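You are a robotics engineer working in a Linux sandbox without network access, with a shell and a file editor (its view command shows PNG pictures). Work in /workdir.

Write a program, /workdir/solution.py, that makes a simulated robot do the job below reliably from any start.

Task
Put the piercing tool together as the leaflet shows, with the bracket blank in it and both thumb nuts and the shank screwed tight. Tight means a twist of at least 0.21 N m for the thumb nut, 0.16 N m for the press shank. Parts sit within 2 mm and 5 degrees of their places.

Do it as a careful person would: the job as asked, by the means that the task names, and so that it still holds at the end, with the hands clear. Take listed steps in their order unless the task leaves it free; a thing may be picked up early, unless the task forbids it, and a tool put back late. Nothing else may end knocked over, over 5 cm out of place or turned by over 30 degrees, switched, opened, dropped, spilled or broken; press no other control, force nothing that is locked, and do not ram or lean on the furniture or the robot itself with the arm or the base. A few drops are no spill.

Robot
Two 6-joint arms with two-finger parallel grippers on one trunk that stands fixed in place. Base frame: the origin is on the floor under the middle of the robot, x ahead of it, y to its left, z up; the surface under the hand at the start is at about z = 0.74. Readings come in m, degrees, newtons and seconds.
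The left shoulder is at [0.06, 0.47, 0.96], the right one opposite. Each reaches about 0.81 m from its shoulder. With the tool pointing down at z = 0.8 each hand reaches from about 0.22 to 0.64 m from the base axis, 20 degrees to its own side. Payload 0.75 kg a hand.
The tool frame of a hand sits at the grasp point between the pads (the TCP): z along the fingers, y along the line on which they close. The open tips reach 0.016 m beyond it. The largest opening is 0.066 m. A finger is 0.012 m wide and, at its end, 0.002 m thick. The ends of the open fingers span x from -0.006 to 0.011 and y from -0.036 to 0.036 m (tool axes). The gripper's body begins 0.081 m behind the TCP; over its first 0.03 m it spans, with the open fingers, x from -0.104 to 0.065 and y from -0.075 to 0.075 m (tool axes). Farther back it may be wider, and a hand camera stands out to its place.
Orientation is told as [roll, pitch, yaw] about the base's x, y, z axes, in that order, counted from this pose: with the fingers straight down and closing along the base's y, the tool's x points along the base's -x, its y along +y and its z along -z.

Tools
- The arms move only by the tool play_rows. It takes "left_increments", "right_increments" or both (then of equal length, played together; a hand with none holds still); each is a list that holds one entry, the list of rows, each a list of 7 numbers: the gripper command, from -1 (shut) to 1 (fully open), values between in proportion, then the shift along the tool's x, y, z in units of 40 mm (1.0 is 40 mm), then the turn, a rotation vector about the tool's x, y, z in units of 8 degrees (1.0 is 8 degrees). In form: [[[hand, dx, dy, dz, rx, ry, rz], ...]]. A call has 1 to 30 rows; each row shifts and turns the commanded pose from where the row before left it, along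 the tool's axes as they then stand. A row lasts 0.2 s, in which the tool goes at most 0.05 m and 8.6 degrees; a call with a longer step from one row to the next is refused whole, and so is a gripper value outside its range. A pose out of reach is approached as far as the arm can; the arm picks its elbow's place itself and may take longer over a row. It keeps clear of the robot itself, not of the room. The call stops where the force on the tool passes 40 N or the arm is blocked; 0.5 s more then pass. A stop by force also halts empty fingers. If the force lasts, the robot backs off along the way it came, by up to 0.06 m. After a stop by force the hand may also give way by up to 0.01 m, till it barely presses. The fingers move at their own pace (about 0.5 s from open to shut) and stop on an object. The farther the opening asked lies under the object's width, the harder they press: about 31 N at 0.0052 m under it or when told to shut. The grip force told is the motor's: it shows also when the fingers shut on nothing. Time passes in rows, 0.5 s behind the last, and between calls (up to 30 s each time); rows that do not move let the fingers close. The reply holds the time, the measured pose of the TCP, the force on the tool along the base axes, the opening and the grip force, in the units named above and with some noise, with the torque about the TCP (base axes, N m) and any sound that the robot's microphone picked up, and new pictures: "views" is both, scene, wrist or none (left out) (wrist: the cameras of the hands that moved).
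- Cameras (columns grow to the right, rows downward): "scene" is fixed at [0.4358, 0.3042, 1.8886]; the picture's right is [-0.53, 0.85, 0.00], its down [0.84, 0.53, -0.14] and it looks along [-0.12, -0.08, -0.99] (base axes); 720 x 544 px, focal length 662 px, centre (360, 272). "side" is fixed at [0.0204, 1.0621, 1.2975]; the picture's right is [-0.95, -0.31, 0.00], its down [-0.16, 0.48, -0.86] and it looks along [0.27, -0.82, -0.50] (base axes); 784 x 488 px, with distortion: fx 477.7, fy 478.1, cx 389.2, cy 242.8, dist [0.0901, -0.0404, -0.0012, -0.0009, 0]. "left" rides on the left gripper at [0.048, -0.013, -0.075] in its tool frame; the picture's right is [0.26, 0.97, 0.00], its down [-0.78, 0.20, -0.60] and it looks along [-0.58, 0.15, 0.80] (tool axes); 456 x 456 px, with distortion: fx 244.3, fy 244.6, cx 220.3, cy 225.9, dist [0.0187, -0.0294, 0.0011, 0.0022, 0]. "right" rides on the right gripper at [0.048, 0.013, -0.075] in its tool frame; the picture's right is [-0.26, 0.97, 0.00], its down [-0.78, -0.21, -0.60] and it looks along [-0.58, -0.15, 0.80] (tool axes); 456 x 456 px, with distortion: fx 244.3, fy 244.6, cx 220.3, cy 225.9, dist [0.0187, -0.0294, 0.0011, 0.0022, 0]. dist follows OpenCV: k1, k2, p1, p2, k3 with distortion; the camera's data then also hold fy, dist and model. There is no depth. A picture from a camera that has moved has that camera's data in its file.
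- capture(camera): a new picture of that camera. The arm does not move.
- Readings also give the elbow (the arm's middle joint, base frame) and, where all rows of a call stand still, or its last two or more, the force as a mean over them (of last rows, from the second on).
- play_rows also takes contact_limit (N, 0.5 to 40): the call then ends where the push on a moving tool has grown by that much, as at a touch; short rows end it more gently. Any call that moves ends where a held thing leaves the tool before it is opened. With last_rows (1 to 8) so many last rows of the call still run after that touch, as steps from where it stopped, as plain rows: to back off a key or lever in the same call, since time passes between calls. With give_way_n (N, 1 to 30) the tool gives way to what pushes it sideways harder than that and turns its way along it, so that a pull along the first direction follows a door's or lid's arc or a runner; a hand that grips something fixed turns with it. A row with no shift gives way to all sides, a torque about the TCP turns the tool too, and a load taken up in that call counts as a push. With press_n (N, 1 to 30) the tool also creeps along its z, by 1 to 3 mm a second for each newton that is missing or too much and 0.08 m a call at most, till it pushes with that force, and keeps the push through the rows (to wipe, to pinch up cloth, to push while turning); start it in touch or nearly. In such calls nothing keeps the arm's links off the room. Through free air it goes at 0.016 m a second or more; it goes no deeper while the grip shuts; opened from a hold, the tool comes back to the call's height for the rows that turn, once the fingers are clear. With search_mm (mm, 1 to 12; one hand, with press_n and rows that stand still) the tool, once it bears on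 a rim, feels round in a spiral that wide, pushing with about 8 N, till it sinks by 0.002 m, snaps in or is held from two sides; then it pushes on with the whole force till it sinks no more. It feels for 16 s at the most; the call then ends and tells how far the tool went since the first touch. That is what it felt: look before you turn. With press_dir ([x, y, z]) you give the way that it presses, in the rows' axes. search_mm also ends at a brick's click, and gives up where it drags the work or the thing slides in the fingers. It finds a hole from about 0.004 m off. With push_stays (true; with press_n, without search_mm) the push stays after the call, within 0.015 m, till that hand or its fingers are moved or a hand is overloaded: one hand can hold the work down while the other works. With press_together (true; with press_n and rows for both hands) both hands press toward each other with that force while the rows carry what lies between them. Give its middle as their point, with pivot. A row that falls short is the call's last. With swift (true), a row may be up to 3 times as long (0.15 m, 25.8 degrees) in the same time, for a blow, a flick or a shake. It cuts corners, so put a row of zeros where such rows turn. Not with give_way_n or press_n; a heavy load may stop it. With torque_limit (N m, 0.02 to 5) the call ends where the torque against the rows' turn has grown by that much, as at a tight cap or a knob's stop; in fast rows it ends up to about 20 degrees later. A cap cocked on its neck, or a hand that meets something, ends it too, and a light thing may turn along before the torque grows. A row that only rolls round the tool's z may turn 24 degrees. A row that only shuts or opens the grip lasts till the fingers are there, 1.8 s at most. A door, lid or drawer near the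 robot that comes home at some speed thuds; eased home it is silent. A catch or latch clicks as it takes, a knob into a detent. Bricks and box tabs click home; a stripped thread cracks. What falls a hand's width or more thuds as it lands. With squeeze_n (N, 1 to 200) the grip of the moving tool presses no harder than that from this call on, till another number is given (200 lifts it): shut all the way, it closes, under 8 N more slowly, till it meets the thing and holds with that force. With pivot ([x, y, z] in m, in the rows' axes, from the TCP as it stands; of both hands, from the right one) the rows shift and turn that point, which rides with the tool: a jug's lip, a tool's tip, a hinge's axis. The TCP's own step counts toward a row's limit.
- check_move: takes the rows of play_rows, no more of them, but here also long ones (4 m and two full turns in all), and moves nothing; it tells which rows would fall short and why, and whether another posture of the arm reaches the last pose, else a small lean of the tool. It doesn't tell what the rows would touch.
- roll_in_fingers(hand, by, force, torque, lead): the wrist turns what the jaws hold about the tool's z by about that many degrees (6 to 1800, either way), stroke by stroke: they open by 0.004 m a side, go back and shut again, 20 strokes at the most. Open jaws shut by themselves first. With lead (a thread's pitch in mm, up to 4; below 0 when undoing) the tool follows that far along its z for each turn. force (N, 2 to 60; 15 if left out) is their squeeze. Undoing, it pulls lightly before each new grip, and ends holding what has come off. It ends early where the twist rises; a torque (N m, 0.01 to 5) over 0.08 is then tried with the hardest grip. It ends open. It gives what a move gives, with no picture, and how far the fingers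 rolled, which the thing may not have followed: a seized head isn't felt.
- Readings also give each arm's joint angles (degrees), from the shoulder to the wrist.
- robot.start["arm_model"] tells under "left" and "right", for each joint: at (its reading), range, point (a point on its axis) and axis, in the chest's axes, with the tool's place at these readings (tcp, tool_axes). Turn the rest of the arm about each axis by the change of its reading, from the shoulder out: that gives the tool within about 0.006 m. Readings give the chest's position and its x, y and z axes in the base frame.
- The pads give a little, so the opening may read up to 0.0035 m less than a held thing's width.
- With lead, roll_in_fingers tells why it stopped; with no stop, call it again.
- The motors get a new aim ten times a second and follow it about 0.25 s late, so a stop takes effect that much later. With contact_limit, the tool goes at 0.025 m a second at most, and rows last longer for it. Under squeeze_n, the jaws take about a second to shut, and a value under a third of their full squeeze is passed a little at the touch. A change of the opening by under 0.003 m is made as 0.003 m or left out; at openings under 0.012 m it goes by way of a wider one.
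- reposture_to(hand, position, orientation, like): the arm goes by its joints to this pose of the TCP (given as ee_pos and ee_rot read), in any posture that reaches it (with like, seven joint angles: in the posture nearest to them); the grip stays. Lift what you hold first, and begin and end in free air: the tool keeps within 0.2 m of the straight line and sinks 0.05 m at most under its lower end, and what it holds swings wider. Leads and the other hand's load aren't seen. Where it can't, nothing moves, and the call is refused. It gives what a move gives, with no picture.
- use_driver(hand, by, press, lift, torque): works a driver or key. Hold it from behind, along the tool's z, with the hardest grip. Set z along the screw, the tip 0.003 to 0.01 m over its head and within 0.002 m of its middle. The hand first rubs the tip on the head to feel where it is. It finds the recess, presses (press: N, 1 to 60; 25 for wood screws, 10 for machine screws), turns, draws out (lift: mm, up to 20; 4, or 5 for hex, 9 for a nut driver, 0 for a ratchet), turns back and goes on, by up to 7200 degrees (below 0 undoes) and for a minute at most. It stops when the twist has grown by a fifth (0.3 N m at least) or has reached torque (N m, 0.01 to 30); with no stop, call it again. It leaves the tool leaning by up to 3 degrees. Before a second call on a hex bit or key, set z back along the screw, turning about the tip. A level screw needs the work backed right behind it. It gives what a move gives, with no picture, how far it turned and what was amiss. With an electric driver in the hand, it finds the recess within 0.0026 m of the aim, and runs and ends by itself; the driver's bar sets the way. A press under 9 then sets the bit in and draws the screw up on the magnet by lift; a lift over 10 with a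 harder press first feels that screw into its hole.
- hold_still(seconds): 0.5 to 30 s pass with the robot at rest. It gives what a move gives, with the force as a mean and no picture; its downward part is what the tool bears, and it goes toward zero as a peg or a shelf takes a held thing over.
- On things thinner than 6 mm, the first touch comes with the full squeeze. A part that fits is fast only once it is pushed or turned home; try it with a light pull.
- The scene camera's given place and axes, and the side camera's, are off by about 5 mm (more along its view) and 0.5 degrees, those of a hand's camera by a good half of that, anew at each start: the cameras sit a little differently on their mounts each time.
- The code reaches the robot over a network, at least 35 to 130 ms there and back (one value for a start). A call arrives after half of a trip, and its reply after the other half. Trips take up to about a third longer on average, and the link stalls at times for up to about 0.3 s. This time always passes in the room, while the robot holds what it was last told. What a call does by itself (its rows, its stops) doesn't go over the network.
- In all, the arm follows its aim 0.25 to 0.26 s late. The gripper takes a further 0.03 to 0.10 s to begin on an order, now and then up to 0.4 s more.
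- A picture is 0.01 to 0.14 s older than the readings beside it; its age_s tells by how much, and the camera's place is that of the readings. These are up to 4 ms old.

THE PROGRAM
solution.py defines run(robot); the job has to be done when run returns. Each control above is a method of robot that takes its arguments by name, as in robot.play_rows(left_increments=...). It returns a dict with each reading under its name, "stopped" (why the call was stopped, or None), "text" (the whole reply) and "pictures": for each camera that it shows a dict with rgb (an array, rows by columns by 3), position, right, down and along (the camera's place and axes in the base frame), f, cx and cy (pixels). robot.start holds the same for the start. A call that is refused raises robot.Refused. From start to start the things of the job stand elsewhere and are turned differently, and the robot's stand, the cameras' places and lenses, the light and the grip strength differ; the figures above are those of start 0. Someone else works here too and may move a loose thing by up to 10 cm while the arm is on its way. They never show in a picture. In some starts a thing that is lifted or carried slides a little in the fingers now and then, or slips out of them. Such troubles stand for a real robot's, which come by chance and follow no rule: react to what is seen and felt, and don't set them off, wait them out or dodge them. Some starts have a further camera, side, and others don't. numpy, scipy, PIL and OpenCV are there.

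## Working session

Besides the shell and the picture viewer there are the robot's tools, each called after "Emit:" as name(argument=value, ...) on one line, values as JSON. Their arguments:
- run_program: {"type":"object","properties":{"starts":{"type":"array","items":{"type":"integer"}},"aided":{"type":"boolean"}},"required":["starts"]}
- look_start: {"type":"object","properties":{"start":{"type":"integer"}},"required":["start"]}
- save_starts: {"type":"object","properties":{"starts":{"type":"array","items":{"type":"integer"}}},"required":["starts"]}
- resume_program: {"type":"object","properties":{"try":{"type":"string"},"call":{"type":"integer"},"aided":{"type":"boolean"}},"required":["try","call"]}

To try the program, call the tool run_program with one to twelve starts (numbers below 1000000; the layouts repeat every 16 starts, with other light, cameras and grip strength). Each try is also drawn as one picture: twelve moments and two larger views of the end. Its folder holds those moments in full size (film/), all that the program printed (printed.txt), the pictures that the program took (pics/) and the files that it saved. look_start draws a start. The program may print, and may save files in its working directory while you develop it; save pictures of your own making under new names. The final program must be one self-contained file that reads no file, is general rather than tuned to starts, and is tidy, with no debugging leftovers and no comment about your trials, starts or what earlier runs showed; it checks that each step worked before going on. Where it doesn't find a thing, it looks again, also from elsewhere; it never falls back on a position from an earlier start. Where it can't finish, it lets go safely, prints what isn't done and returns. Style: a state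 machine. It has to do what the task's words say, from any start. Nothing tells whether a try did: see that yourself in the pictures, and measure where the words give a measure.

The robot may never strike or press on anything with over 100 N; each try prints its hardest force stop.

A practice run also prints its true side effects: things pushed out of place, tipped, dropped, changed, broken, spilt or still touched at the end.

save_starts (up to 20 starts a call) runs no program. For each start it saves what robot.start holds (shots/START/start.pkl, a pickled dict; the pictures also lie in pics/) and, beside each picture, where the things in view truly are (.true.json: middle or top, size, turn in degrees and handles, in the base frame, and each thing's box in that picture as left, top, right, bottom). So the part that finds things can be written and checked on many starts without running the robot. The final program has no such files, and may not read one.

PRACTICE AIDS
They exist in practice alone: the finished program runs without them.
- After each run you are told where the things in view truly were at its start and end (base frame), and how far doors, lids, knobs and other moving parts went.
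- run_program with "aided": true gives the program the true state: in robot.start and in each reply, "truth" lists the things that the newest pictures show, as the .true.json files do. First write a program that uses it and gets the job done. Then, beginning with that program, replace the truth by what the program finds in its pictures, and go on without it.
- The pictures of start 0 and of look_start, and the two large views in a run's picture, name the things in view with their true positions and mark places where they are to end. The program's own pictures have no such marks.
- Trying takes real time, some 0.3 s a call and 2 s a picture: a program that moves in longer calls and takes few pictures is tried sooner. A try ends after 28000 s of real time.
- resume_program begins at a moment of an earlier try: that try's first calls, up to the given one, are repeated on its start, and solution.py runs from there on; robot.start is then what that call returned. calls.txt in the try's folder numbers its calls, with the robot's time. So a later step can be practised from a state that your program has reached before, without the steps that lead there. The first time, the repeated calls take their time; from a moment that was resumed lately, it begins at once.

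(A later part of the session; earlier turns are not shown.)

```bash
cd /workdir && cat src/s80_job.py
```

```text
# ------------------------------------------------------------------ the job

PLATE_PLAY = spread_of(np.array([0.25, 0.25, 0.03]), np.array([0.03, 0.03, 0.2]))
SLIP = spread_of(np.array([2.5, 0.1, 3]), np.array([0.5, 7, 0.5]))
TWIST_MARGIN = 0.12  # N m for the wrist's friction and the reading's noise
MOST_TRIES, MOST_MISSES, MOST_STROKES = 14, 12, 60


class Job:
    """The state machine: each state is a method that returns the next state, or None at the end."""

    def __init__(self, robot):
        self.bench = Bench(robot)
        self.steps = list(STEPS)
        self.ready = self.giving_up = False
        self.leg = self.spin = self.shift = None
        self.begin_step()

    def begin_step(self):
        self.tries = self.searches = self.strokes = self.pulls = 0
        self.failures, self.misses = [], []
        self.placed = None

    def advance(self, state):
        try:
            return state()
        except (Trouble, self.bench.robot.Refused) as trouble:
            print("Trouble:", trouble)
            self.tries += 1
            return self.recover if self.tries < MOST_TRIES + 4 else self.report

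    # ---- looking around

    def clear_view(self):
        for hand in self.bench.hands:
            park(self.bench, hand)
        return self.bench.look_from_above()

    def look_at(self, hand, point, distance, shunned=()):
        """Takes the hand's camera to a view of the point, the other hand out of the way; None if it cannot get there."""
        T = viewpoint(self.bench, hand, point, distance, shunned)
        if T is None:
            return None
        for other in self.bench.hands:
            if other is not hand:
                park(self.bench, other)
        travel(self.bench, hand, T)
        return self.bench.look(hand)

    def sweep(self, least_area, distance, sought=None):
        """Looks with the hands' cameras at the parts of the table that count as unseen, till the sought kind turns up."""
        bench, tried = self.bench, np.zeros(MAP_SIZE, bool)
        for _ in range(14):
            unseen = bench.unseen & ~tried & (cv2.dilate(bench.top.astype(np.uint8), disc(30 * MM)) > 0)
            for kind, margin in ((BASE, 10 * MM), (LEAFLET, 15 * MM)):
                if bench.first(kind):
                    unseen &= ~footprint(bench.first(kind), margin if sought else 45 * MM)
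            unseen = cv2.morphologyEx(unseen.astype(np.uint8), cv2.MORPH_OPEN, disc(10 * MM))
            area = unseen * cv2.GaussianBlur(unseen.astype(np.float32), (0, 0), 30) * (2 * np.pi * (30 * CELL) ** 2)
            if area.max() < least_area or any(thing.kind is sought for thing in bench.things if thing.parent is bench.room):
                break
            point = MAP_POINTS[np.unravel_index(area.argmax(), MAP_SIZE)].astype(float)
            tried |= np.linalg.norm(MAP_POINTS - point, axis=2) < 60 * MM
            view = self.look_at(bench.hands[0 if point[1] > 0 else 1], point, distance)
            if view:
                if bench.first(BASE):
                    view.observe(bench.first(BASE))
                bench.survey(view)

    def take_stock(self):
        """Finds the base and the leaflet, learns the errors of arms and cameras on them, then finds the parts."""
        bench = self.bench
        view = self.clear_view()
        bench.survey(view)
        if bench.first(BASE) and not view.observe(bench.first(BASE)) and self.tries == 0:
            bench.forget(bench.first(BASE))
        for kind in (LEAFLET, BASE):
            if not bench.first(kind):
                bench.unseen = WORK_AREA.copy()
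                self.sweep(0.002, 0.4, kind)
        base, sights = bench.first(BASE), 0
        if base is None:
            raise Trouble("the base is not in sight")
        for hand in reversed(bench.hands):
            poses = []
            for distance in (0.3, 0.26, 0.22):
                view = self.look_at(hand, base.middle, distance, poses)
                if view:
                    poses.append(hand.pose)
                    view.observe_fingers()
                    sights += bool(view.observe(base))
                    if bench.first(LEAFLET):
                        view.observe(bench.first(LEAFLET))
        if sights < 2:
            bench.forget(base)
            raise Trouble("the base is not where it seemed to be")
        view = self.clear_view()
        view.observe(base)
        for thing in bench.loose():
            bench.forget(thing)
        bench.survey(view)
        self.sweep(0.002, 0.3)
        self.ready = True
        return self.choose

    def search(self):
        """Looks for a missing part: first at what was odd or hidden, then at the things that it may be taken for, then everywhere."""
        bench, kind = self.bench, self.steps[0].kind
        self.searches += 1
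        if self.searches > 4:
            return self.give_up
        doubtful = [thing for thing in bench.loose() if not thing.examined]
        for thing in doubtful:
            if TWINS.get(thing.kind) is kind and sum(other.kind is thing.kind for other in doubtful) > 1:
                thing.kind, thing.rest = kind, kind.rests[0]
                return self.choose
        odd = cv2.morphologyEx(bench.strange.astype(np.uint8), cv2.MORPH_OPEN, disc(2 * MM))
        bench.unseen |= WORK_AREA & (cv2.dilate(odd, disc(25 * MM)) > 0) if self.searches < 3 else WORK_AREA
        if self.searches > 1:
            for thing in doubtful:
                if thing.kind.colour == kind.colour and thing.kind.shape.radius < 2.5 * kind.shape.radius:
                    bench.unseen |= footprint(thing, 25 * MM)
                    bench.forget(thing)
        self.sweep(0.0002, (0.22, 0.2, 0.3, 0.24)[self.searches - 1], kind)
        return self.choose

    # ---- getting a part

    def choose(self):
        if not self.steps:
            return self.finish
        bench, step = self.bench, self.steps[0]
        self.tries += 1
        if self.tries > MOST_TRIES:
            return self.give_up
        bench.survey(self.clear_view())
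        legs = [Planner(bench, thing, step, self.failures).first_leg() for thing in bench.loose() if thing.kind is step.kind]
        self.leg = min(filter(None, legs), key=lambda leg: leg.cost, default=None)
        return self.pick if self.leg else self.search

    def pick(self):
        bench, leg = self.bench, self.leg
        hand, thing, grip = leg.hand, leg.thing, leg.thing.kind.grip

        def tool():
            return thing.pose @ leg.spin @ leg.grasp

        expected, kind = tool(), thing.kind
        hand.set_opening(WIDEST)
        travel(bench, hand, raised(expected, LOOK_RISE))
        view = bench.look(hand)
        view.observe(bench.first(BASE))
        if not bench.examine(view, thing):
            self.failures.append(expected)
            bench.forget(thing)
            bench.survey(view)
            return self.choose
        for other in bench.loose():
            if other is not thing and length(other.middle - thing.middle) < other.kind.shape.radius + 90 * MM:
                view.observe(other)
        if (thing.kind is not kind or length(between(expected, tool())[3:]) > 30 * DEG
                or np.isinf(Planner(bench, thing, self.steps[0]).table_costs(hand.side, tool()[None])[0])):
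            return self.choose
        hand.set_opening(grip.to_take)
        glide(hand, raised(tool(), 20 * MM))
        settle(hand, raised(tool(), 20 * MM), 2 * MM)
        left = lower(hand, tool(), 10 * MM, 5)
        if left < 3 * MM and bench.look(hand).observe(thing):
            settle(hand, raised(tool(), -0.5 * MM), 1.2 * MM, 1.2 * MM)
            hand.set_opening(0)
            if hand.grips(grip.width):
                self.take_into_hand()
                return self.lift
        self.failures.append(tool())
        hand.set_opening(grip.to_take)
        glide(hand, raised(hand.pose, LOOK_RISE))
        thing.lay(bench.room, thing.rest, thing.place, 4, 5)
        return self.choose

    def take_into_hand(self):
        """The fingers have shut: they have centred the part and laid it square to themselves."""
        hand, thing = self.leg.hand, self.leg.thing
        grip = thing.kind.grip
        local = thing.seen_from(hand)[0] @ self.leg.spin
        middle, across = carry(local, grip.middle), local[:3, 1] * np.sign(local[1, 1])
        R = rot_exp(np.cross(across, [0, 1, 0])) @ local[:3, :3]
        local = pose(R, middle * [1, 0, 1] - R @ grip.middle)
        thing.put(hand, local, carried_spread(lever(local[:3, 3] - grip.pad), spread_of(np.array([0.6, 0.3, 0.6]), np.array([1, 2, 1]))))
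        hand.hold(thing)

    def watch_held(self, view):
        """Sees how the part now sits in the fingers."""
        thing = view.hand.held
        pivot = lever(thing.local[:3, 3] - thing.kind.grip.pad)
        thing.loosen(carried_spread(pivot, spread_of(0.05, 0.15)))
        return any(view.observe(thing, carried_spread(pivot, scale * SLIP)) for scale in (1, 6))

    def lift(self):
        hand = self.leg.hand
        for limit in (LIFTING_LIMIT, LIFTING_LIMIT - 0.6, LIFTING_LIMIT - 1.2):
            if shoulder_load(hand.joints, hand.payload) > limit:
                drag_nearer(self.bench, hand, limit - 0.2)
            start = hand.pose
            glide(hand, raised(start, 16 * MM), 5 * MM)
            if hand.pose[2, 3] - start[2, 3] > 7 * MM:
                break
            hand.bias = np.zeros(6)
            glide(hand, start)
        else:
            raise Trouble("the " + hand.held.kind.name + " does not come off the table")
        if not self.watch_held(self.bench.look(hand)):
            raise Trouble("the " + hand.held.kind.name + " is not seen in the fingers")
        return self.set_down if self.leg.stop else self.bring

    def let_go(self, hand, grip, rise):
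        hand.set_opening(grip.to_let_go)
        hand.hold(None)
        hand.rest()
        glide(hand, raised(hand.pose, rise), 8 * MM)

    def set_down(self):
        bench, hand, thing = self.bench, self.leg.hand, self.leg.thing
        rest = self.leg.stop[0]
        poses, costs = Planner(bench, thing, self.steps[0]).stop_poses(hand, self.leg.stop)
        goal = poses[costs.argmin()]
        travel(bench, hand, raised(goal, 15 * MM) @ inverse(thing.local))
        view = bench.look(hand)
        view.observe(bench.first(BASE))
        self.watch_held(view)
        glide(hand, raised(goal, 6 * MM) @ inverse(thing.local))
        lower(hand, raised(goal, -8 * MM) @ inverse(thing.local), 4 * MM, thing.kind.weight + 3)
        thing.lay(bench.room, rest, rest.place_of(thing.pose), 1.5, 2)
        self.let_go(hand, thing.kind.grip, 35 * MM)
        return self.give_up if self.giving_up else self.choose

    # ---- fitting it

    @property
    def seat(self):
        return self.bench.fitted(self.steps[0].host).pose @ self.steps[0].seat

    def tool_over_seat(self, height):
        return raised(self.seat @ self.spin, height) @ inverse(self.leg.thing.local)

    def watch_tool(self, view):
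        """Sees where the base and the plates on it are from here; the plates have some play."""
        base = self.bench.first(BASE)
        view.observe(base)
        for thing in self.bench.things:
            if thing.parent is base and thing is not self.placed and thing.kind in (DIE_PLATE, PUNCH_PLATE, TOP_PLATE):
                thing.loosen(PLATE_PLAY)
                view.observe(thing)

    def bring(self):
        bench, hand, thing, step = self.bench, self.leg.hand, self.leg.thing, self.steps[0]
        costs = Planner(bench, thing, step).seat_costs(hand.side, inverse(thing.local)[None])[0]
        self.spin, self.misses = spins(thing.kind, True)[costs.argmin()], []
        travel(bench, hand, self.tool_over_seat(step.entry + HOVER))
        return self.line_up

    def line_up(self):
        hand, step = self.leg.hand, self.steps[0]
        if len(self.misses) >= MOST_MISSES:
            raise Trouble("the " + step.name + " does not go in")
        self.shift, sights = likeliest_hole(self.misses), 0
        for _ in range(3):
            view = self.bench.look(hand)
            self.watch_tool(view)
            sights += self.watch_held(view)
            goal = shifted(self.tool_over_seat(step.entry + 3 * MM), self.shift)
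            near = length(miss(hand, goal)[:2]) < 2.5 * MM and length(miss(hand, goal)) < 5 * MM
            settle(hand, goal, 0.5 * MM, 2 * MM)
            if near and sights:
                break
        if not sights:
            raise Trouble("the " + step.kind.name + " is not seen in the fingers")
        return self.insert

    def insert(self):
        hand, thing, step = self.leg.hand, self.leg.thing, self.steps[0]
        weight, depth = thing.kind.weight, min(5 * MM, step.entry - step.drop)
        left = lower(hand, shifted(self.tool_over_seat(step.entry - depth), self.shift), 3 * MM, weight + 4)
        if left < 2 * MM and step.torque:
            lower(hand, self.tool_over_seat(0), 3 * MM, weight + 3)
            return self.start_thread
        if left < 2 * MM:
            left = lower(hand, self.tool_over_seat(step.drop + 2 * MM), 10 * MM, weight + 8)
            if left < 2 * MM:
                left = lower(hand, self.tool_over_seat(step.drop - 5 * MM * (not step.drop)), 3.5 * MM, weight + 3)
                if left < (2 if step.drop else 7) * MM:
                    return self.release
        landed = -miss(hand, self.tool_over_seat(step.entry))
        if abs(landed[2]) < 3 * MM:
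            self.bench.note_touch(thing, self.bench.fitted(step.host), landed[2] + 0.5 * MM)
        self.misses.append(landed)
        glide(hand, raised(hand.pose, max(0, -landed[2]) + 4 * MM), 6 * MM)
        return self.line_up

    def leave_on_seat(self, height):
        base, self.placed = self.bench.first(BASE), self.leg.thing
        spread = spread_of(np.array([0.6, 0.6, 0.3 + height / MM]), np.array([0.2, 0.2, 0.5]))
        self.placed.put(base, inverse(base.pose) @ raised(self.seat, height), spread)
        self.leg.hand.hold(None)

    def release(self):
        self.leave_on_seat(0)
        self.let_go(self.leg.hand, self.placed.kind.grip, self.steps[0].entry + HOVER)
        return self.check

    # ---- screwing it down

    def tool_on_screw(self):
        """The pose from which the wrist rolls to and fro."""
        return raised(self.seat @ self.spin, 2 * MM) @ self.leg.grasp

    def rolled_by(self, hand):
        return hand.joints[5] - hand.reading_at(self.tool_on_screw())[5]

    def start_thread(self):
        self.leave_on_seat(4 * MM)
        self.pulls = 0
        return self.turn

    def turn(self):
        """One stroke of the wrist, in bits that get short as the twist rises."""
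        hand, needed = self.leg.hand, self.steps[0].torque + TWIST_MARGIN
        needed += 0.2 * np.sin(tilt_of(hand.pose))
        end = room_to_roll(self.bench, hand, self.tool_on_screw(), self.placed)[1]
        start, twist = self.rolled_by(hand), 0.0
        while twist < needed and end - self.rolled_by(hand) > 3 * DEG and hand.grips(self.placed.kind.grip.width):
            if hand.roll(min(end - self.rolled_by(hand), (10 if twist > 0.16 or self.pulls else 35) * DEG)):
                break
            if hand.twist > 0.15:
                hand.rest(3)
            twist = hand.twist
        if twist >= needed:
            self.pulls = self.pulls + 1 if self.rolled_by(hand) - start < 50 * DEG else 1
        self.strokes += 1
        hand.set_opening(self.placed.kind.grip.to_take)
        if self.pulls >= 2 or self.strokes % MOST_STROKES == 0:
            glide(hand, raised(hand.pose, 30 * MM), 8 * MM)
            return self.check
        return self.regrip

    def regrip(self):
        hand, grip = self.leg.hand, self.placed.kind.grip
        start = room_to_roll(self.bench, hand, self.tool_on_screw(), self.placed)[0]
        if self.pulls:
            start = max(start, self.rolled_by(hand) - 70 * DEG)
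        hand.relax()
        if hand.roll(start - self.rolled_by(hand)):
            raise Trouble("the wrist does not turn back")
        self.watch_tool(self.bench.look(hand))
        settle(hand, self.tool_on_screw() @ pose(rot_z(start)), 1.8 * MM, 2.2 * MM, 8)
        hand.relax()
        hand.set_opening(0)
        if not hand.grips(grip.width):
            raise Trouble("the fingers miss the " + self.placed.kind.name)
        return self.turn

    def return_to_screw(self):
        hand = self.leg.hand
        hand.set_opening(self.placed.kind.grip.to_take)
        travel(self.bench, hand, raised(self.tool_on_screw(), 30 * MM))
        self.watch_tool(self.bench.look(hand))
        settle(hand, raised(self.tool_on_screw(), 30 * MM), 1.5 * MM, 3 * MM)
        lower(hand, self.tool_on_screw(), 10 * MM, 5)
        self.pulls = 0
        return self.regrip

    # ---- checking, recovering and ending

    def check(self):
        """Measures how the part sits; looks again from other sides before it calls that wrong."""
        bench, hand, thing, step = self.bench, self.leg.hand, self.placed, self.steps[0]
        poses, seen = [], False
        for spread in (spread_of(np.array([1.5, 1.5, 3]), 3), spread_of(np.array([2, 2, 5]), 5), spread_of(np.array([4, 4, 9]), 8)):
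            view = self.look_at(hand, thing.middle, 0.13 + 0.6 * thing.kind.shape.radius, poses)
            if view:
                poses.append(hand.pose)
                self.watch_tool(view)
                if view.observe(thing, spread):
                    seen, off = True, between(self.seat, thing.pose)
                    if length(off[:2]) < 2 * MM and off[2] < 1.8 * MM and tilt_of(thing.pose) < 4 * DEG:
                        if step.torque and self.pulls < 2:
                            break
                        self.steps.pop(0)
                        self.begin_step()
                        return self.choose
        self.tries += 1
        if seen and step.torque and length(off[:2]) < 2.5 * MM and self.tries <= MOST_TRIES:
            return self.return_to_screw
        if seen:
            thing.attach(bench.room)
            thing.rest, thing.examined = thing.kind.rests[0], True
        else:
            bench.forget(thing)
        self.placed = None
        return self.choose

    def recover(self):
        """Gets the hands into free air, and a part that is still held back onto the table."""
        bench = self.bench
        for hand in bench.hands:
            hand.rest()
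            thing = hand.held
            if thing and hand.opening < thing.kind.grip.width - 5 * MM:
                if self.leg.stop is None and length((thing.pose - self.seat)[:2, 3]) < 8 * MM:
                    self.leave_on_seat(0)
                else:
                    bench.forget(thing)
                    hand.hold(None)
            if not hand.held and hand.grip < 0 and self.leg:
                hand.set_opening(self.leg.thing.kind.grip.to_let_go)
            Route(bench, hand).rise()
            if hand.held:
                self.leg.stop = Planner(bench, thing, self.steps[0]).way_out(hand)
                return self.set_down if self.leg.stop else self.bring
        if self.giving_up or self.tries > MOST_TRIES:
            return self.give_up
        return self.check if self.placed else self.choose if self.ready else self.take_stock

    def give_up(self):
        self.giving_up = True
        return self.recover if any(hand.held for hand in self.bench.hands) else self.finish

    def finish(self):
        for hand in self.bench.hands:
            park(self.bench, hand)
        return self.report

    def report(self):
        if self.steps:
            print("Not done:", ", ".join(step.name for step in self.steps))
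        else:
            print("The piercing tool is together, with the nuts and the shank tight.")


def footprint(thing, margin):
    mask = np.zeros(MAP_SIZE, np.uint8)
    fill_hull(mask, (carry(thing.pose, thing.kind.shape.corners)[:, :2] - MAP_CORNER) / CELL)
    return cv2.dilate(mask, disc(margin)) > 0


def run(robot):
    job = Job(robot)
    state = job.take_stock
    while state:
        state = job.advance(state)
```

```bash
cd /workdir && cat src/s20_shape.py src/s30_picture.py src/s35_fit.py src/s44_belief.py
```

```text
# ------------------------------------------------------------------ shapes

def rectangle(x0, x1, y0, y1, z):
    return np.array([[x0, y0, z], [x1, y0, z], [x1, y1, z], [x0, y1, z]], float)


def ring(x, y, z, radius, count):
    a = np.arange(count) * 2 * np.pi / count
    return np.stack([x + radius * np.cos(a), y + radius * np.sin(a), np.full(count, float(z))], 1)


class Shape:
    """The edges that a thing shows and the convex solids that it fills; built in mm, kept in m."""

    def __init__(self, spacing=2.0, shading=1.0):
        self.spacing = spacing
        self.shading = shading  # how much brightness counts beside colour in finding the edges
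        self.points = np.zeros((0, 3))
        self.tangents = np.zeros((0, 3))
        self.cones = []
        self.solids = []

    def _add_edge(self, points, tangents):
        self.points = np.vstack([self.points, points * MM])
        self.tangents = np.vstack([self.tangents, tangents])

    def _shares(self, span):
        count = int(span / self.spacing + 0.137) + 1
        return (np.arange(count)[:, None] + 0.5) / count

    def line(self, a, b):
        a, b = np.array(a, float), np.array(b, float)
        shares = self._shares(length(b - a))
        self._add_edge(a + shares * (b - a), np.tile((b - a) / length(b - a), (len(shares), 1)))
        return self

    def loop(self, corners):
        for a, b in zip(corners, np.roll(corners, -1, 0)):
            self.line(a, b)
        return self

    def circle(self, x, y, z, radius):
        unit = ring(0, 0, 0, 1, max(12, len(self._shares(2 * np.pi * radius))))
        self._add_edge([x, y, z] + radius * unit, np.cross(UP, unit))
        return self

    def solid(self, corners):
        corners = np.asarray(corners, float) * MM
        planes = ConvexHull(corners).equations
        first = np.unique(planes.round(7), axis=0, return_index=True)[1]
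        self.solids.append((corners, planes[first]))
        return self

    def prism(self, bottom, top):
        for a, b in zip(bottom, top):
            self.line(a, b)
        return self.loop(bottom).loop(top).solid(np.vstack([bottom, top]))

    def box(self, x0, x1, y0, y1, z0, z1):
        return self.prism(rectangle(x0, x1, y0, y1, z0), rectangle(x0, x1, y0, y1, z1))

    def cone(self, z0, r0, z1, r1, x=0.0, y=0.0, rims=(True, True)):
        for z, r, shown in ((z0, r0, rims[0]), (z1, r1, rims[1])):
            if shown:
                self.circle(x, y, z, r)
        shares = self._shares(z1 - z0)
        self.cones.append((np.array([x, y, z0, r0, z1, r1]) * MM, shares))
        return self.solid(np.vstack([ring(x, y, z0, r0, 16), ring(x, y, z1, r1, 16)]))

    def edges(self, eye):
        """Points and tangents of all edges, with the outlines of round parts as seen from eye."""
        points, tangents = [self.points], [self.tangents]
        for (x, y, z0, r0, z1, r1), shares in self.cones:
            dx, dy = eye[0] - x, eye[1] - y
            cosine = (r0 + (r1 - r0) * (eye[2] - z0) / (z1 - z0)) / max(np.hypot(dx, dy), 1e-9)
            if abs(cosine) >= 1:
                continue
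            for side in (1, -1):
                a = np.arctan2(dy, dx) + side * np.arccos(cosine)
                low = np.array([x + r0 * np.cos(a), y + r0 * np.sin(a), z0])
                high = np.array([x + r1 * np.cos(a), y + r1 * np.sin(a), z1])
                points.append(low + shares * (high - low))
                tangents.append(np.tile((high - low) / length(high - low), (len(shares), 1)))
        return np.vstack(points), np.vstack(tangents)

    def hides(self, points, eye, grown=0.0):
        """Which of the points lie behind or in one of the solids as seen from eye."""
        hidden = np.zeros(len(points), bool)
        spans = np.linalg.norm(points - eye, axis=1)
        rays = (points - eye) / spans[:, None]
        for corners, planes in self.solids:
            middle = corners.mean(0)
            size = np.linalg.norm(corners - middle, axis=1).max() + 2 * grown
            near = ~hidden & (length(middle - eye) ** 2 - (rays @ (middle - eye)) ** 2 < size ** 2)
            if near.any():
                rate = rays[near] @ planes[:, :3].T
                meet = (grown - planes[:, :3] @ eye - planes[:, 3]) / np.where(np.abs(rate) < 1e-12, 1e-12, rate)
                enter = np.where(rate <= -1e-12, meet, 0).max(1)
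                leave = np.minimum(np.where(rate > -1e-12, meet, np.inf).min(1), spans[near])
                hidden[near] = leave - np.maximum(enter, 0) > 0.3 * MM
        return hidden

    def corners(self):
        return np.vstack([corners for corners, _ in self.solids])

    def middle(self):
        return (self.corners.min(0) + self.corners.max(0)) / 2

    def radius(self):
        return np.linalg.norm(self.corners - self.middle, axis=1).max()


# ------------------------------------------------------------------ pictures

class Picture:
    """One picture with its lens; points are given in the camera's own frame."""

    def __init__(self, data):
        self.rgb = np.asarray(data["rgb"], np.float32)
        self.height, self.width = self.rgb.shape[:2]
        self.focal = np.array([data["f"], data.get("fy", data["f"])], float)
        self.centre = np.array([data["cx"], data["cy"]], float) - 0.5
        self.dist = np.array(data.get("dist", np.zeros(5)), float)
        self.told_pose = pose(Rotation.from_matrix(
            np.array([data["right"], data["down"], data["along"]], float).T).as_matrix(), data["position"])
        red, green, blue = np.log(cv2.GaussianBlur(self.rgb, (0, 0), 0.9) + 25).transpose(2, 0, 1)
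        self.tones = np.dstack([cv2.GaussianBlur(0.4 * self.rgb.sum(2), (0, 0), 0.6),
                                130 * (red - blue), 65 * (2 * green - red - blue)])
        self._ridges = {}

    def project(self, points):
        flat = points[..., :2] / np.maximum(points[..., 2:], 1e-3)
        flat = np.clip(flat, -1.6, 1.6)
        x, y = flat[..., 0], flat[..., 1]
        k1, k2, p1, p2, k3 = self.dist
        rr = x * x + y * y
        near = np.minimum(rr, 2.0)
        k = 1 + near * (k1 + near * (k2 + near * k3))
        bent = np.stack([x * k + 2 * p1 * x * y + p2 * (rr + 2 * x * x),
                         y * k + p1 * (rr + 2 * y * y) + 2 * p2 * x * y], -1)
        return bent * self.focal + self.centre

    def covers(self, pixels, border=2):
        u, v = pixels[..., 0], pixels[..., 1]
        return (u > border) & (v > border) & (u < self.width - 1 - border) & (v < self.height - 1 - border)

    @staticmethod
    def sample(image, pixels):
        """The image's values at a 2-D array of pixels."""
        return cv2.remap(image, pixels.astype(np.float32), None, cv2.INTER_LINEAR, borderMode=cv2.BORDER_REPLICATE)

    def ridges(self, shading):
        """For eight directions of the normal: how surely an edge passes each pixel or close by."""
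        if shading not in self._ridges:
            tones = self.tones * np.array([shading, 1, 1], np.float32)
            gx, gy = cv2.Sobel(tones, -1, 1, 0) / 8, cv2.Sobel(tones, -1, 0, 1) / 8
            xx, xy, yy = (gx * gx).sum(2), (gx * gy).sum(2), (gy * gy).sum(2)
            slope, angle = np.sqrt(xx + yy), 0.5 * np.arctan2(2 * xy, xx - yy)
            pixels = np.dstack(np.meshgrid(np.arange(self.width), np.arange(self.height)))
            across = np.dstack([np.cos(angle), np.sin(angle)])
            crest = (slope >= self.sample(slope, pixels + across)) & (slope >= self.sample(slope, pixels - across))
            ridge, maps = crest * sureness(slope), []
            for k in range(8):
                thin = (ridge * np.cos(angle - k * np.pi / 8) ** 8).astype(np.float32)
                near = cv2.dilate(thin, None)
                maps.append(np.maximum(thin, np.maximum(0.75 * near, 0.3 * cv2.dilate(near, None))))
            self._ridges[shading] = np.array(maps)
        return self._ridges[shading]

    def nearest_edges(self, pixels, normals, reach, shading):
        """For each pixel the offset along its normal to the likeliest edge, and how sure that edge is."""
        offsets = np.arange(-reach - 1, reach + 1.01, 0.5)
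        line = pixels[:, None] + offsets[:, None] * normals[:, None]
        along = normals[:, None, ::-1] * [-1, 1]
        profile = sum(self.sample(self.tones, line + k * along) for k in (-1, 0, 1)) * [shading / 3, 1 / 3, 1 / 3]
        slope, offsets = np.linalg.norm(profile[:, 2:] - profile[:, :-2], axis=2), offsets[1:-1]
        crest = (slope[:, 1:-1] > slope[:, :-2]) & (slope[:, 1:-1] >= slope[:, 2:])
        merit = crest * np.sqrt(slope[:, 1:-1]) * np.exp(-(offsets[1:-1] / reach) ** 2)
        best, rows = merit.argmax(1) + 1, np.arange(len(pixels))
        before, peak, after = slope[rows, best - 1], slope[rows, best], slope[rows, best + 1]
        between_samples = np.clip(0.25 * (before - after) / np.minimum(before - 2 * peak + after, -1e-6), -0.25, 0.25)
        return offsets[best] + between_samples, (merit.max(1) > 0) * sureness(peak)


def sureness(slope):
    """From 0 for a slope that grain or wood could make to 1 for a clear edge."""
    return np.clip((slope - 2.0) / 6.0, 0, 1)


# ------------------------------------------------------------------ fitting a shape's edges to a picture

class Outline:
    """The edges that a shape at the pose T (camera's frame) should show, with their motion in the picture."""

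    def __init__(self, picture, shape, T, hidden):
        self.picture, self.shape = picture, shape
        eye = inverse(T)[:3, 3]
        points, tangents = shape.edges(eye)
        seen = carry(T, points)
        keep = np.nonzero((seen[:, 2] > 15 * MM) & picture.covers(picture.project(seen), 4))[0]
        keep = keep[~shape.hides(points[keep], eye)]
        keep = keep[~hidden(seen[keep])]
        self.points, self.tangents = points[keep], tangents[keep]
        self.move_to(T)
        self.in_view = self.spans.sum() >= 20

    def move_to(self, T):
        self.pose = T
        seen = carry(T, self.points)
        self.pixels = self.picture.project(seen)
        slopes = np.stack([self.picture.project(seen + 1e-5 * axis) - self.pixels for axis in np.eye(3)], 2) / 1e-5
        run = np.einsum("nij,nj->ni", slopes, self.tangents @ T[:3, :3].T) * self.shape.spacing * MM
        self.spans = np.linalg.norm(run, axis=1) + 1e-9
        self.normals = run[:, ::-1] * [-1, 1] / self.spans[:, None]
        self.motion = np.concatenate([slopes, np.cross((seen - T[:3, 3])[:, None], slopes)], 2)
        self.across = np.einsum("ni,nij->nj", self.normals, self.motion)

    def likely_steps(self, root, count):
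        """The best distinct steps of a grid over the spread root @ root.T, and whether that grid was coarse."""
        picks = np.searchsorted(np.cumsum(self.spans), (np.arange(110) + 0.5) / 110 * self.spans.sum())
        _, sizes, ways = np.linalg.svd(self.across[picks] @ root / np.sqrt(len(picks)), full_matrices=False)
        stride = 0.9
        while np.prod(2 * np.floor(3.2 * sizes / stride) + 1) > 40000:
            stride *= 1.1
        reach = np.floor(3.2 * sizes / stride)
        grid = np.stack(np.meshgrid(*[np.arange(-n, n + 1) for n in reach]), -1).reshape(-1, 6)
        steps = grid * stride / np.maximum(sizes, 1e-9)
        inside = (steps ** 2).sum(1) < 3.6 ** 2
        grid, steps = grid[inside], steps[inside] @ ways
        shifts = (steps.astype(np.float32) @ (self.motion[picks] @ root).reshape(-1, 6).T.astype(np.float32))
        spots = (shifts + (self.pixels[picks].ravel() + 0.5).astype(np.float32)).astype(np.int32)
        turn = np.round(np.arctan2(self.normals[picks, 1], self.normals[picks, 0]) / (np.pi / 8)).astype(int) % 8
        merit = self.picture.ridges(self.shape.shading)[
            turn, spots[:, 1::2].clip(0, self.picture.height - 1), spots[:, ::2].clip(0, self.picture.width - 1)].mean(1)
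        merit -= 0.005 * (steps ** 2).sum(1)
        best = []
        while len(best) < count and merit.max() > max(0.05, 0.75 * (best[0][0] if best else 0)):
            k = merit.argmax()
            best.append((merit[k], steps[k]))
            merit[((grid - grid[k]) ** 2).sum(1) * stride ** 2 < 4] = -1
        return [step for _, step in best] or [np.zeros(6)], stride > 1.3

    def settle(self, expected, root, reaches):
        """Moves the pose onto the picture's edges; sets share, the part of the outline that was found."""
        for reach in reaches:
            offsets, sure = self.picture.nearest_edges(self.pixels, self.normals, reach, self.shape.shading)
            weights = sure * np.minimum(self.spans / 4, 1) / 0.35 ** 2 / (1 + (offsets / (0.4 * reach)) ** 2) ** 2
            self.information = self.across.T @ (self.across * weights[:, None])
            self.pull = self.across.T @ (weights * offsets) + self.information @ between(expected, self.pose)
            self.deviation = np.linalg.solve(np.eye(6) + root.T @ self.information @ root, root.T @ self.pull)
            self.found = sure * np.exp(-0.5 * (offsets / 0.8) ** 2)
            self.move_to(nudged(expected, root @ self.deviation))
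        self.share = float(self.found @ self.spans / self.spans.sum())
        self.merit = self.share - 0.004 * self.deviation @ self.deviation
        return self


def fit_outline(picture, shape, expected, spread, hidden):
    """The outline that fits best near the expected pose, or None where too little of it is in view."""
    values, vectors = np.linalg.eigh(spread)
    root = vectors * np.sqrt(np.maximum(values, 0))

    def settled(T, reaches):
        outline = Outline(picture, shape, T, hidden)
        return outline.settle(expected, root, reaches) if outline.in_view else None

    centre, best = Outline(picture, shape, expected, hidden), None
    for scale in (1.0, 0.3):
        if not centre.in_view:
            break
        steps, coarse = centre.likely_steps(scale * root, 4)
        rivals = [settled(nudged(centre.pose, scale * root @ step), (3, 2, 2, 1.5)) for step in steps] + [best]
        centre = best = max(filter(None, rivals), key=lambda outline: outline.merit, default=None)
        if best is None or not coarse:
            break
    return best and settled(best.pose, (2, 1.5, 1.5))


# ------------------------------------------------------------------ what is believed about poses

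class Belief:
    """A Kalman filter over the arms' errors, the cameras' mounts and the things' poses."""

    def __init__(self):
        self.members = []
        self.spread = np.zeros((0, 0))

    def _slot(self, member):
        start = sum(other.size for other in self.members[:self.members.index(member)])
        return slice(start, start + member.size)

    def add(self, member, spread):
        self.members.append(member)
        self.spread = linalg.block_diag(self.spread, spread)

    def remove(self, member):
        slot = self._slot(member)
        self.spread = np.delete(np.delete(self.spread, slot, 0), slot, 1)
        self.members.remove(member)

    def rows_of(self, member):
        return np.eye(member.size, len(self.spread), self._slot(member).start)

    def redefine(self, member, rows, noise):
        """From now on the member's error is what rows make of all errors, with some noise."""
        slot, shared = self._slot(member), rows @ self.spread
        self.spread[slot], self.spread[:, slot] = shared, shared.T
        self.spread[slot, slot] = shared @ rows.T + noise

    def update(self, rows, information, pull):
        shared = self.spread @ rows.T
        gain = shared @ np.linalg.inv(np.eye(len(rows)) + information @ rows @ shared)
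        self.spread -= gain @ information @ shared.T
        self.spread = (self.spread + self.spread.T) / 2
        step = gain @ pull
        for member in self.members:
            member.correct(step[self._slot(member)])


class Room:
    """The robot's base frame."""

    def __init__(self, belief):
        self.belief, self.pose = belief, np.eye(4)

    def rows(self):
        return np.zeros((6, len(self.belief.spread)))


class Frame:
    """A pose that is fixed to a parent; rows() tells how it depends on the belief's errors."""
    size = 6

    def __init__(self, parent, local, spread):
        self.belief, self.parent, self.local = parent.belief, parent, local
        self.belief.add(self, spread)

    @property
    def pose(self):
        return self.parent.pose @ self.local

    def rows(self):
        R = self.parent.pose[:3, :3]
        return lever(R @ self.local[:3, 3]) @ self.parent.rows() + axes_change(R) @ self.belief.rows_of(self)

    def correct(self, step):
        self.local = nudged(self.local, step)

    def seen_from(self, other):
        T, C = self.pose, other.pose
        return inverse(C) @ T, axes_change(C[:3, :3].T) @ (self.rows() - lever(T[:3, 3] - C[:3, 3]) @ other.rows())

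    def attach(self, parent):
        """Keeps its pose and goes with another parent from now on."""
        local, rows = self.seen_from(parent)
        self.belief.redefine(self, rows, 0)
        self.parent, self.local = parent, local

    def put(self, parent, local, spread):
        self.belief.redefine(self, 0 * self.belief.rows_of(self), spread)
        self.parent, self.local = parent, local

    def loosen(self, spread):
        self.belief.redefine(self, self.belief.rows_of(self), spread)
```

```bash
cd /workdir && cat src/s45_arm.py src/s47_hand.py src/s70_moves.py
```

```text
# ------------------------------------------------------------------ driving an arm

WIDEST = 66 * MM
ROW_SHIFT, ROW_TURN, ROWS_PER_CALL = 40 * MM, 8 * DEG, 30
SAG = np.array([0, 0.16, 0.14, 0.5, 0.5, 0]) * DEG  # for each N m of load
PLAY, PLAY_UNDER_LOAD = np.array([[0.27, 0.22, 0.2, 0, 0, 0], [0, 0.07, 0.09, 0, 0, 0]]) * DEG
LEARNING = np.array([0.7, 0.7, 0.7, 0.35, 0.35, 0.35])
UNMOVED = np.array([0.04, 0.04, 0.05, 0, 0, 0]) * DEG


class Arm:
    """Moves one arm, in the terms of its own readings, and makes up for the sag and the play of its joints.

    A joint follows its aim only once that leads it by the joint's play. What the joints are off beyond that is
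    learnt as bias. The commanded pose is kept count of, since rows only tell how it is to change.
    """

    def __init__(self, robot, side):
        self.robot, self.side = robot, side
        self.grip, self.payload = 1.0, 0.0
        self.bias, self.heading = np.zeros(6), np.zeros(6)
        self.note(robot.start)
        self.aim, self.aim_known = self.joints, False

    def note(self, reply):
        side = self.side
        mirror = -1 if side == "left" else 1
        q = np.radians(reply[side + "_joint angles"])[[0, 1, 3, 4, 5, 6]] * [mirror, 1, 1, mirror, 1, mirror]
        told = pose(Rotation.from_euler("xyz", reply[side + "_ee_rot"], degrees=True).as_matrix() @ TOOL_DOWN,
                    reply[side + "_ee_pos"])
        weights = np.array([8, 8, 8, 1, 1, 1])
        J = jacobian(side, q) * weights[:, None]
        self.joints = q + np.linalg.solve(J.T @ J + np.eye(6), J.T @ (weights * between(tool_at(side, q), told)))
        self.opening = reply[side + "_opening"]
        self.force = np.array(reply[side + "_contact_force"], float)
        self.reply = reply

    def _aim_for(self, q, heading):
        load = gravity_load(self.side, q) - 1.3 * self.payload * jacobian(self.side, q)[2]
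        return q - SAG * load - self.bias + heading * (PLAY + PLAY_UNDER_LOAD * np.abs(load))

    def softness(self):
        """How far the tool stays over its aim for each newton that holds it up."""
        return 1.3 * SAG @ jacobian(self.side, self.joints)[2] ** 2

    def guess_aim(self):
        """For after a call that has moved the commanded pose by itself."""
        self.aim, self.aim_known = self._aim_for(self.joints, 0), False

    def reset_aim(self):
        """Commands the present aim outright; for free air."""
        T = tool_at(self.side, self.aim)
        self.note(self.robot.reposture_to(
            hand=self.side, position=T[:3, 3].tolist(), like=self.reply[self.side + "_joint angles"],
            orientation=Rotation.from_matrix(T[:3, :3] @ TOOL_DOWN).as_euler("xyz", degrees=True).tolist()))
        self.bias, self.aim_known = np.zeros(6), True

    def _timed(self, path, pace):
        """One point of path for each row: at most pace apart, and closer at both ends."""
        path = np.vstack([self.joints, path])
        poses = [tool_at(self.side, q) for q in path]
        steps = np.array([between(A, B) for A, B in zip(poses, poses[1:])])
        spans = np.max([np.linalg.norm(steps[:, :3], axis=1), np.linalg.norm(steps[:, 3:], axis=1) * pace / (7.5 * DEG),
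                        np.abs(np.diff(path, axis=0)).max(1) * pace / (9 * DEG)], 0)
        along = np.concatenate([[0], np.cumsum(spans + 1e-9)])
        for count in range(1, 400):
            sizes = np.minimum(np.minimum(np.arange(count) + 1, count - np.arange(count)) * 12 * MM, pace)
            if sizes.sum() >= along[-1]:
                break
        marks = np.cumsum(sizes) * along[-1] / sizes.sum()
        return np.stack([np.interp(marks, along, joint) for joint in path.T], 1)

    def _rows_along(self, path):
        """For each row: the row, the aim that it leads to and the joints that are then due."""
        rows, last, due, self.heading = [], self.aim, self.joints, np.zeros(6)
        for q in path:
            moves = np.abs(q - due) >= UNMOVED
            self.heading = np.where(moves, np.sign(q - due), self.heading)
            due = np.where(moves, q, due)
            aim = self._aim_for(due, self.heading)
            step = between(tool_at(self.side, last), tool_at(self.side, aim))
            count = int(max(length(step[:3]) / (1.2 * ROW_SHIFT), length(step[3:]) / (1.05 * ROW_TURN))) + 1
            aims = np.linspace(last, aim, count + 1)
            for start, end in zip(aims, aims[1:]):
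                A = tool_at(self.side, start)
                step = between(A, tool_at(self.side, end))
                row = np.concatenate([[self.grip], step[:3] @ A[:3, :3] / ROW_SHIFT, step[3:] @ A[:3, :3] / ROW_TURN])
                rows.append((row.tolist(), end, due))
            last = aim
        return rows

    def play(self, rows, **options):
        self.note(self.robot.play_rows(**{self.side + "_increments": [rows]}, **options))
        return self.reply["stopped"]

    def follow(self, path, pace=36 * MM, **options):
        """Passes along the joints of path; returns why it was stopped, or None."""
        plan = self._rows_along(self._timed(path, pace))
        for first in range(0, len(plan), ROWS_PER_CALL):
            rows, aims, dues = zip(*plan[first:first + ROWS_PER_CALL])
            stopped = self.play(list(rows), **options)
            if stopped or "out of reach" in self.reply["text"] or np.abs(self.joints - dues[-1]).max() > 8 * DEG:
                self.guess_aim()
                return stopped or "the " + self.side + " arm fell short"
            self.aim = aims[-1]
        self.bias = self.bias + LEARNING * (self.joints - dues[-1])
        return None

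    def relax(self):
        """Aims at where the arm is, so that no joint presses on."""
        self.follow([self.joints])

    def roll(self, angle):
        """Turns the last joint alone; returns why it was stopped, or None."""
        count = int(abs(angle) / (21 * DEG)) + 1
        stopped = self.play([[self.grip, 0.0, 0.0, 0.0, 0.0, 0.0, angle / count / ROW_TURN]] * count)
        self.aim = self.aim + [0, 0, 0, 0, 0, angle]
        if stopped:
            self.guess_aim()
        return stopped

    @property
    def twist(self):
        """The torque (N m) with which the wrist turns clockwise, as seen along the fingers."""
        return -tool_at(self.side, self.joints)[:3, 2] @ self.reply[self.side + "_ft_torque"]

    def grips(self, width):
        return -4.5 * MM < self.opening - width < 2.5 * MM

    def set_opening(self, opening, **options):
        self.grip = float(np.clip(2 * opening / WIDEST - 1, -1, 1))
        self.rest(**options)

    def rest(self, rows=1, **options):
        return self.play([[self.grip] + [0.0] * 6] * rows, **options)

    def capture(self):
        """A picture from the hand's camera, taken once the arm has come to rest."""
        for _ in range(4):
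            before = tool_at(self.side, self.joints)
            self.rest(views="wrist")
            if length(between(before, tool_at(self.side, self.joints))[:3]) < 1.5 * MM:
                break
        return Picture(self.reply["pictures"][self.side])


# ------------------------------------------------------------------ where a hand truly is

JOINT_ERRORS = np.array([0.8, 1.2, 2.0, 2.0, 3.0, 2.5]) * DEG
JOINT_GIVE = np.array([0.0, 0.1, 0.15, 0.5, 0.5, 0.0]) * DEG  # for each N m
DRIFT, DRIFT_RANGE = spread_of(0.8, 0.25), 0.08


class Hand(Arm):
    """An arm with its errors: an offset and some give in each joint, and a drift that changes along the way."""
    size = 18

    def __init__(self, robot, side, belief):
        self.belief, self.errors = belief, np.zeros(18)
        self.read_pose = None
        belief.add(self, linalg.block_diag(np.diag(JOINT_ERRORS ** 2), np.diag(JOINT_GIVE ** 2), DRIFT))
        super().__init__(robot, side)
        mount = inverse(self.read_pose) @ Picture(robot.start["pictures"][side]).told_pose
        self.camera = Frame(self, mount, spread_of(2.5, 0.3))
        self.held = None

    def note(self, reply):
        super().note(reply)
        before, self.read_pose = self.read_pose, tool_at(self.side, self.joints)
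        if before is not None:
            step = between(before, self.read_pose)
            self.forget_drift(length(step[:3]) + 0.1 * length(step[3:]))

    def forget_drift(self, way):
        kept = np.concatenate([np.ones(12), np.full(6, np.exp(-way / DRIFT_RANGE))])
        self.belief.redefine(self, kept[:, None] * self.belief.rows_of(self),
                             linalg.block_diag(np.zeros((12, 12)), (1 - kept[-1] ** 2) * DRIFT))
        self.correct((kept - 1) * self.errors)

    def correct(self, step):
        self.errors = self.errors + step
        self.__dict__.pop("pose", None)

    def joint_errors(self, q):
        return self.errors[:6] + self.errors[6:12] * gravity_load(self.side, q)

    @property
    def true_joints(self):
        return self.joints + self.joint_errors(self.joints)

    def pose(self):
        return nudged(tool_at(self.side, self.true_joints), self.errors[12:])

    def rows(self):
        J = jacobian(self.side, self.true_joints)
        return np.hstack([J, J * gravity_load(self.side, self.joints), np.eye(6)]) @ self.belief.rows_of(self)

    @property
    def business_end(self):
        """The point of the tool's frame that meets things first: the foot of what it holds, or the fingertips."""
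        return self.held.local[:3, 3] if self.held else np.array([PAD_MIDDLE, 0, TIPS])

    def hold(self, thing):
        self.held, self.payload = thing, thing.kind.weight if thing else 0.0

    def reading_at(self, T):
        """The joints' readings at which the tool truly is at T."""
        q = joints_for(self.side, nudged(T, -self.errors[12:]))
        return q - self.joint_errors(q)

    def line_to(self, T, point):
        """The readings along the straight way of the tool to T, where the point of its frame has to be right."""
        step = between(self.pose, T)
        if length(step[:3]) < 14 * MM and length(step[3:]) < 4 * DEG:
            return [self._short_step(step, point)]
        count = int(length(step[:3]) / (8 * MM) + length(step[3:]) / (3 * DEG)) + 1
        return [self.reading_at(nudged(self.pose, step * (k + 1) / count)) for k in range(count)]

    def _short_step(self, step, point):
        """Leaves a big joint at rest, above all one that would have to turn back, where a slight lean makes up for it."""
        scale = lever(self.pose[:3, :3] @ point) / np.array([[0.2 * MM] * 2 + [0.9 * MM] + [0.5 * DEG] * 2 + [0.2 * DEG]]).T
        J, wanted, rivals = scale @ jacobian(self.side, self.true_joints), scale @ step, []
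        for used in np.ndindex(2, 2, 2):
            used = np.array(used + (1, 1, 1))
            change = used * np.linalg.solve((J * used).T @ (J * used) + np.eye(6) / (20 * DEG) ** 2, (J * used).T @ wanted)
            cost = length(J @ change - wanted) ** 2 + 0.4 * used.sum() + 1.5 * (change * self.heading < 0)[:3].sum()
            rivals.append((cost, self.joints + change))
        return min(rivals, key=lambda rival: rival[0])[1]


# ------------------------------------------------------------------ moving a hand

class Trouble(Exception):
    """Something did not go as it should."""


class Route:
    """Finds a way for a hand and what it holds through free air: straight up, across and straight down."""
    ROOMY = 22 * MM

    def __init__(self, bench, hand):
        self.hand, self.obstacles = hand, bench.obstacles()
        self.points = hand_points(hand.side, hand.opening)[0]
        if hand.held:
            self.points = np.vstack([self.points, carry(hand.held.local, part_points(hand.held.kind.shape))])

    def gaps(self, tools):
        """How far the hand stays from the known things, and from the height of things that may have been moved."""
        points = carry_all(tools, self.points)
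        return np.minimum(self.obstacles.gaps(points), points[..., 2] - TABLE - 20 * MM).min(1)

    def _column(self, T, extra):
        """The joints from T straight up till there is room, and extra beyond that, as far as the arm reaches."""
        tools = np.array([raised(T, height) for height in np.arange(0, 0.3, 0.01)])
        joints = joints_for(self.hand.side, tools)
        within_reach = np.append(np.isfinite(strain(joints[1:])), False).argmin()
        roomy = np.append(self.gaps(tools) >= self.ROOMY, True).argmax()
        return joints[:min(within_reach, roomy + int(extra / 0.01)) + 1]

    def rise(self):
        """Takes the hand straight up till there is room."""
        column = self._column(self.hand.pose, 0)[1:]
        if len(column):
            self.hand.follow([q - self.hand.joint_errors(q) for q in column], 10 * MM)

    def _across(self, first, last, pull):
        """From first to last by way of postures that are drawn in towards the shoulder by that share."""
        drawn_in = [q + pull * np.array([0, -5 * DEG - q[1], 100 * DEG - q[2], -q[3], 80 * DEG - q[4], 0]) for q in (first, last)]
        corners = [first, *drawn_in, last]
        return np.vstack([first] + [np.linspace(a, b, int(np.abs(b - a).max() / (2 * DEG)) + 2)[1:] for a, b in zip(corners, corners[1:])])

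    def to(self, T):
        """The readings along the best way to the tool pose T."""
        hand, best = self.hand, (np.inf, None)
        for extra in (0, 0.04, 0.1):
            up, down = self._column(hand.pose, extra), self._column(T, extra)[::-1]
            up[0] = hand.true_joints
            for pull in (0, 0.2, 0.5, 1):
                across = self._across(up[-1], down[0], pull)
                tools = np.array([tool_at(hand.side, q) for q in across])
                gaps, way = self.gaps(tools), np.linalg.norm(np.diff(tools[:, :3, 3], axis=0), axis=1)
                cost = 0.01 * (len(up) + len(down)) + (way + 0.002) @ (1 + 60 * np.clip(1 - gaps[1:] / self.ROOMY, 0, 1) ** 2)
                if cost < best[0] and gaps.min() >= min(11 * MM, gaps[0], gaps[-1]) - 3 * MM:
                    best = cost, np.vstack([up, across, down])
        if best[1] is None:
            raise Trouble("no free way for the " + hand.side + " hand")
        return np.array([q - hand.joint_errors(q) for q in best[1][1:-1]] + [hand.reading_at(T)])


def travel(bench, hand, T):
    stopped = hand.follow(Route(bench, hand).to(T))
    if stopped:
        raise Trouble(stopped)


def glide(hand, T, pace=15 * MM):
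    stopped = hand.follow(hand.line_to(T, hand.business_end), pace)
    if stopped:
        raise Trouble(stopped)


def miss(hand, T):
    """How far the hand's business end is from where it would be with the tool at T."""
    return carry(T, hand.business_end) - carry(hand.pose, hand.business_end)


def settle(hand, T, tolerance, slack=1.5 * MM, tries=5):
    """Goes to T again until the hand is within the tolerance sideways and within the slack of its height."""
    for _ in range(tries):
        off = miss(hand, T)
        if length(off[:2]) < tolerance and abs(off[2]) < slack and length(between(hand.pose, T)[3:]) < 1.5 * DEG:
            return True
        glide(hand, T)
    return False


def lower(hand, T, stride, push):
    """Goes down to T in strides, unless something holds the hand up with about that push; returns the way left."""
    bias, lag = hand.bias, push * hand.softness()
    due = left = -miss(hand, T)[2]
    while left > 0.9 * MM and left - due < lag:
        due = max(due - stride, min(due - 1.5 * MM, 0), left - lag - stride / 2)
        glide(hand, raised(T, due), stride / 2.5)
        hand.bias, left = bias, -miss(hand, T)[2]
    return left


def drag_nearer(bench, hand, limit):
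    """Draws the held part along the table, by the freest way, to where its load on the shoulder is within the limit."""
    route, inward, rivals = Route(bench, hand), (SHOULDER[hand.side] - hand.pose[:3, 3]) * [1, 1, 0], []
    for turn in np.arange(-60, 61, 15) * DEG:
        way = rot_z(turn) @ inward / length(inward)
        tools = np.array([shifted(hand.pose, distance * way) for distance in np.arange(0, 0.15, 0.005)])
        count = np.append(shoulder_load(joints_for(hand.side, tools[:-1]), hand.payload) < limit, True).argmax() + 1
        gap = route.obstacles.gaps(carry_all(tools[count // 3:count], route.points)).min()
        rivals.append((min(gap, 12 * MM) - count * 0.2 * MM, tools[count - 1]))
    hand.payload = 0.5 * hand.held.kind.weight
    glide(hand, max(rivals, key=lambda rival: rival[0])[1], 6 * MM)
    hand.hold(hand.held)


def room_to_roll(bench, hand, T, thing):
    """How far the open hand at T may roll back and forth round the thing without touching anything."""
    angles = np.arange(-36, 37) * 10 * DEG
    tools = T @ np.array([pose(rot_z(angle)) for angle in angles])
    free = np.abs(hand.reading_at(T)[5] + angles) < HIGHEST_JOINTS[5] - 5 * DEG
    free &= np.abs(tools[:, 2, 1]) < np.sin(13 * DEG)
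    points = hand_points(hand.side, thing.kind.grip.to_take)[0]
    free[free] = bench.obstacles(but=thing).gaps(carry_all(tools[free], points[points[:, 2] < 0])).min(1) > 6 * MM
    return -10 * DEG * np.append(free[35::-1], False).argmin(), 10 * DEG * np.append(free[37:], False).argmin()


def likeliest_hole(misses):
    """Where to aim next, as a shift from the believed seat, when the part has met the rim at those shifts."""
    grid = np.arange(-3, 3.01, 0.25) * MM
    shifts = np.stack(np.meshgrid(grid, grid, [0]), -1).reshape(-1, 3)
    chance = (1 + (shifts ** 2).sum(1) / (1.2 * MM) ** 2) ** -2
    for missed in misses:
        chance *= 1 - 0.7 * np.exp(-((shifts - missed)[:, :2] ** 2).sum(1) / (0.8 * MM) ** 2)
    return shifts[chance.argmax()]


def park(bench, hand):
    end = 1 if hand.side == "left" else -1
    T = pose(rot_z(end * 90 * DEG) @ TOOL_DOWN, (0.06, end * 0.72, 1.04))
    if length(miss(hand, T)) > 40 * MM:
        travel(bench, hand, T)
    if not hand.aim_known:
        hand.reset_aim()


def viewpoint(bench, hand, point, distance, shunned=()):
    """A tool pose from which the camera sees the point clear of the fingers, unlike the shunned poses; or None."""
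    mount = hand.camera.local
    sight = mount[:3, :3] @ [0, -0.37, 0.93]
    tools, costs = [], []
    for yaw in np.arange(0, 360, 15) * DEG:
        for pitch in np.array([-45, -30, -15, 0, 15, 30]) * DEG:
            R = rot_z(yaw) @ rot_y(pitch) @ TOOL_DOWN
            for stretch in (1, 1.25, 1.5):
                tools.append(pose(R, point - R @ (mount[:3, 3] + stretch * distance * sight)))
                costs.append(3 * (stretch - 1) + 4 * (1 + (R @ sight)[2]))
    tools = np.array(tools)
    costs = costs + posture_costs(hand.side, tools, 10 * MM)
    for other in shunned:
        costs += 4 * np.exp(2 * (np.einsum("nij,ij->n", tools[:, :3, :3], other[:3, :3]) - 3))
    possible = np.nonzero(np.isfinite(costs))[0]
    if len(possible):
        possible = possible[Route(bench, hand).gaps(tools[possible]) > 20 * MM]
    return tools[possible[costs[possible].argmin()]] if len(possible) else None
```

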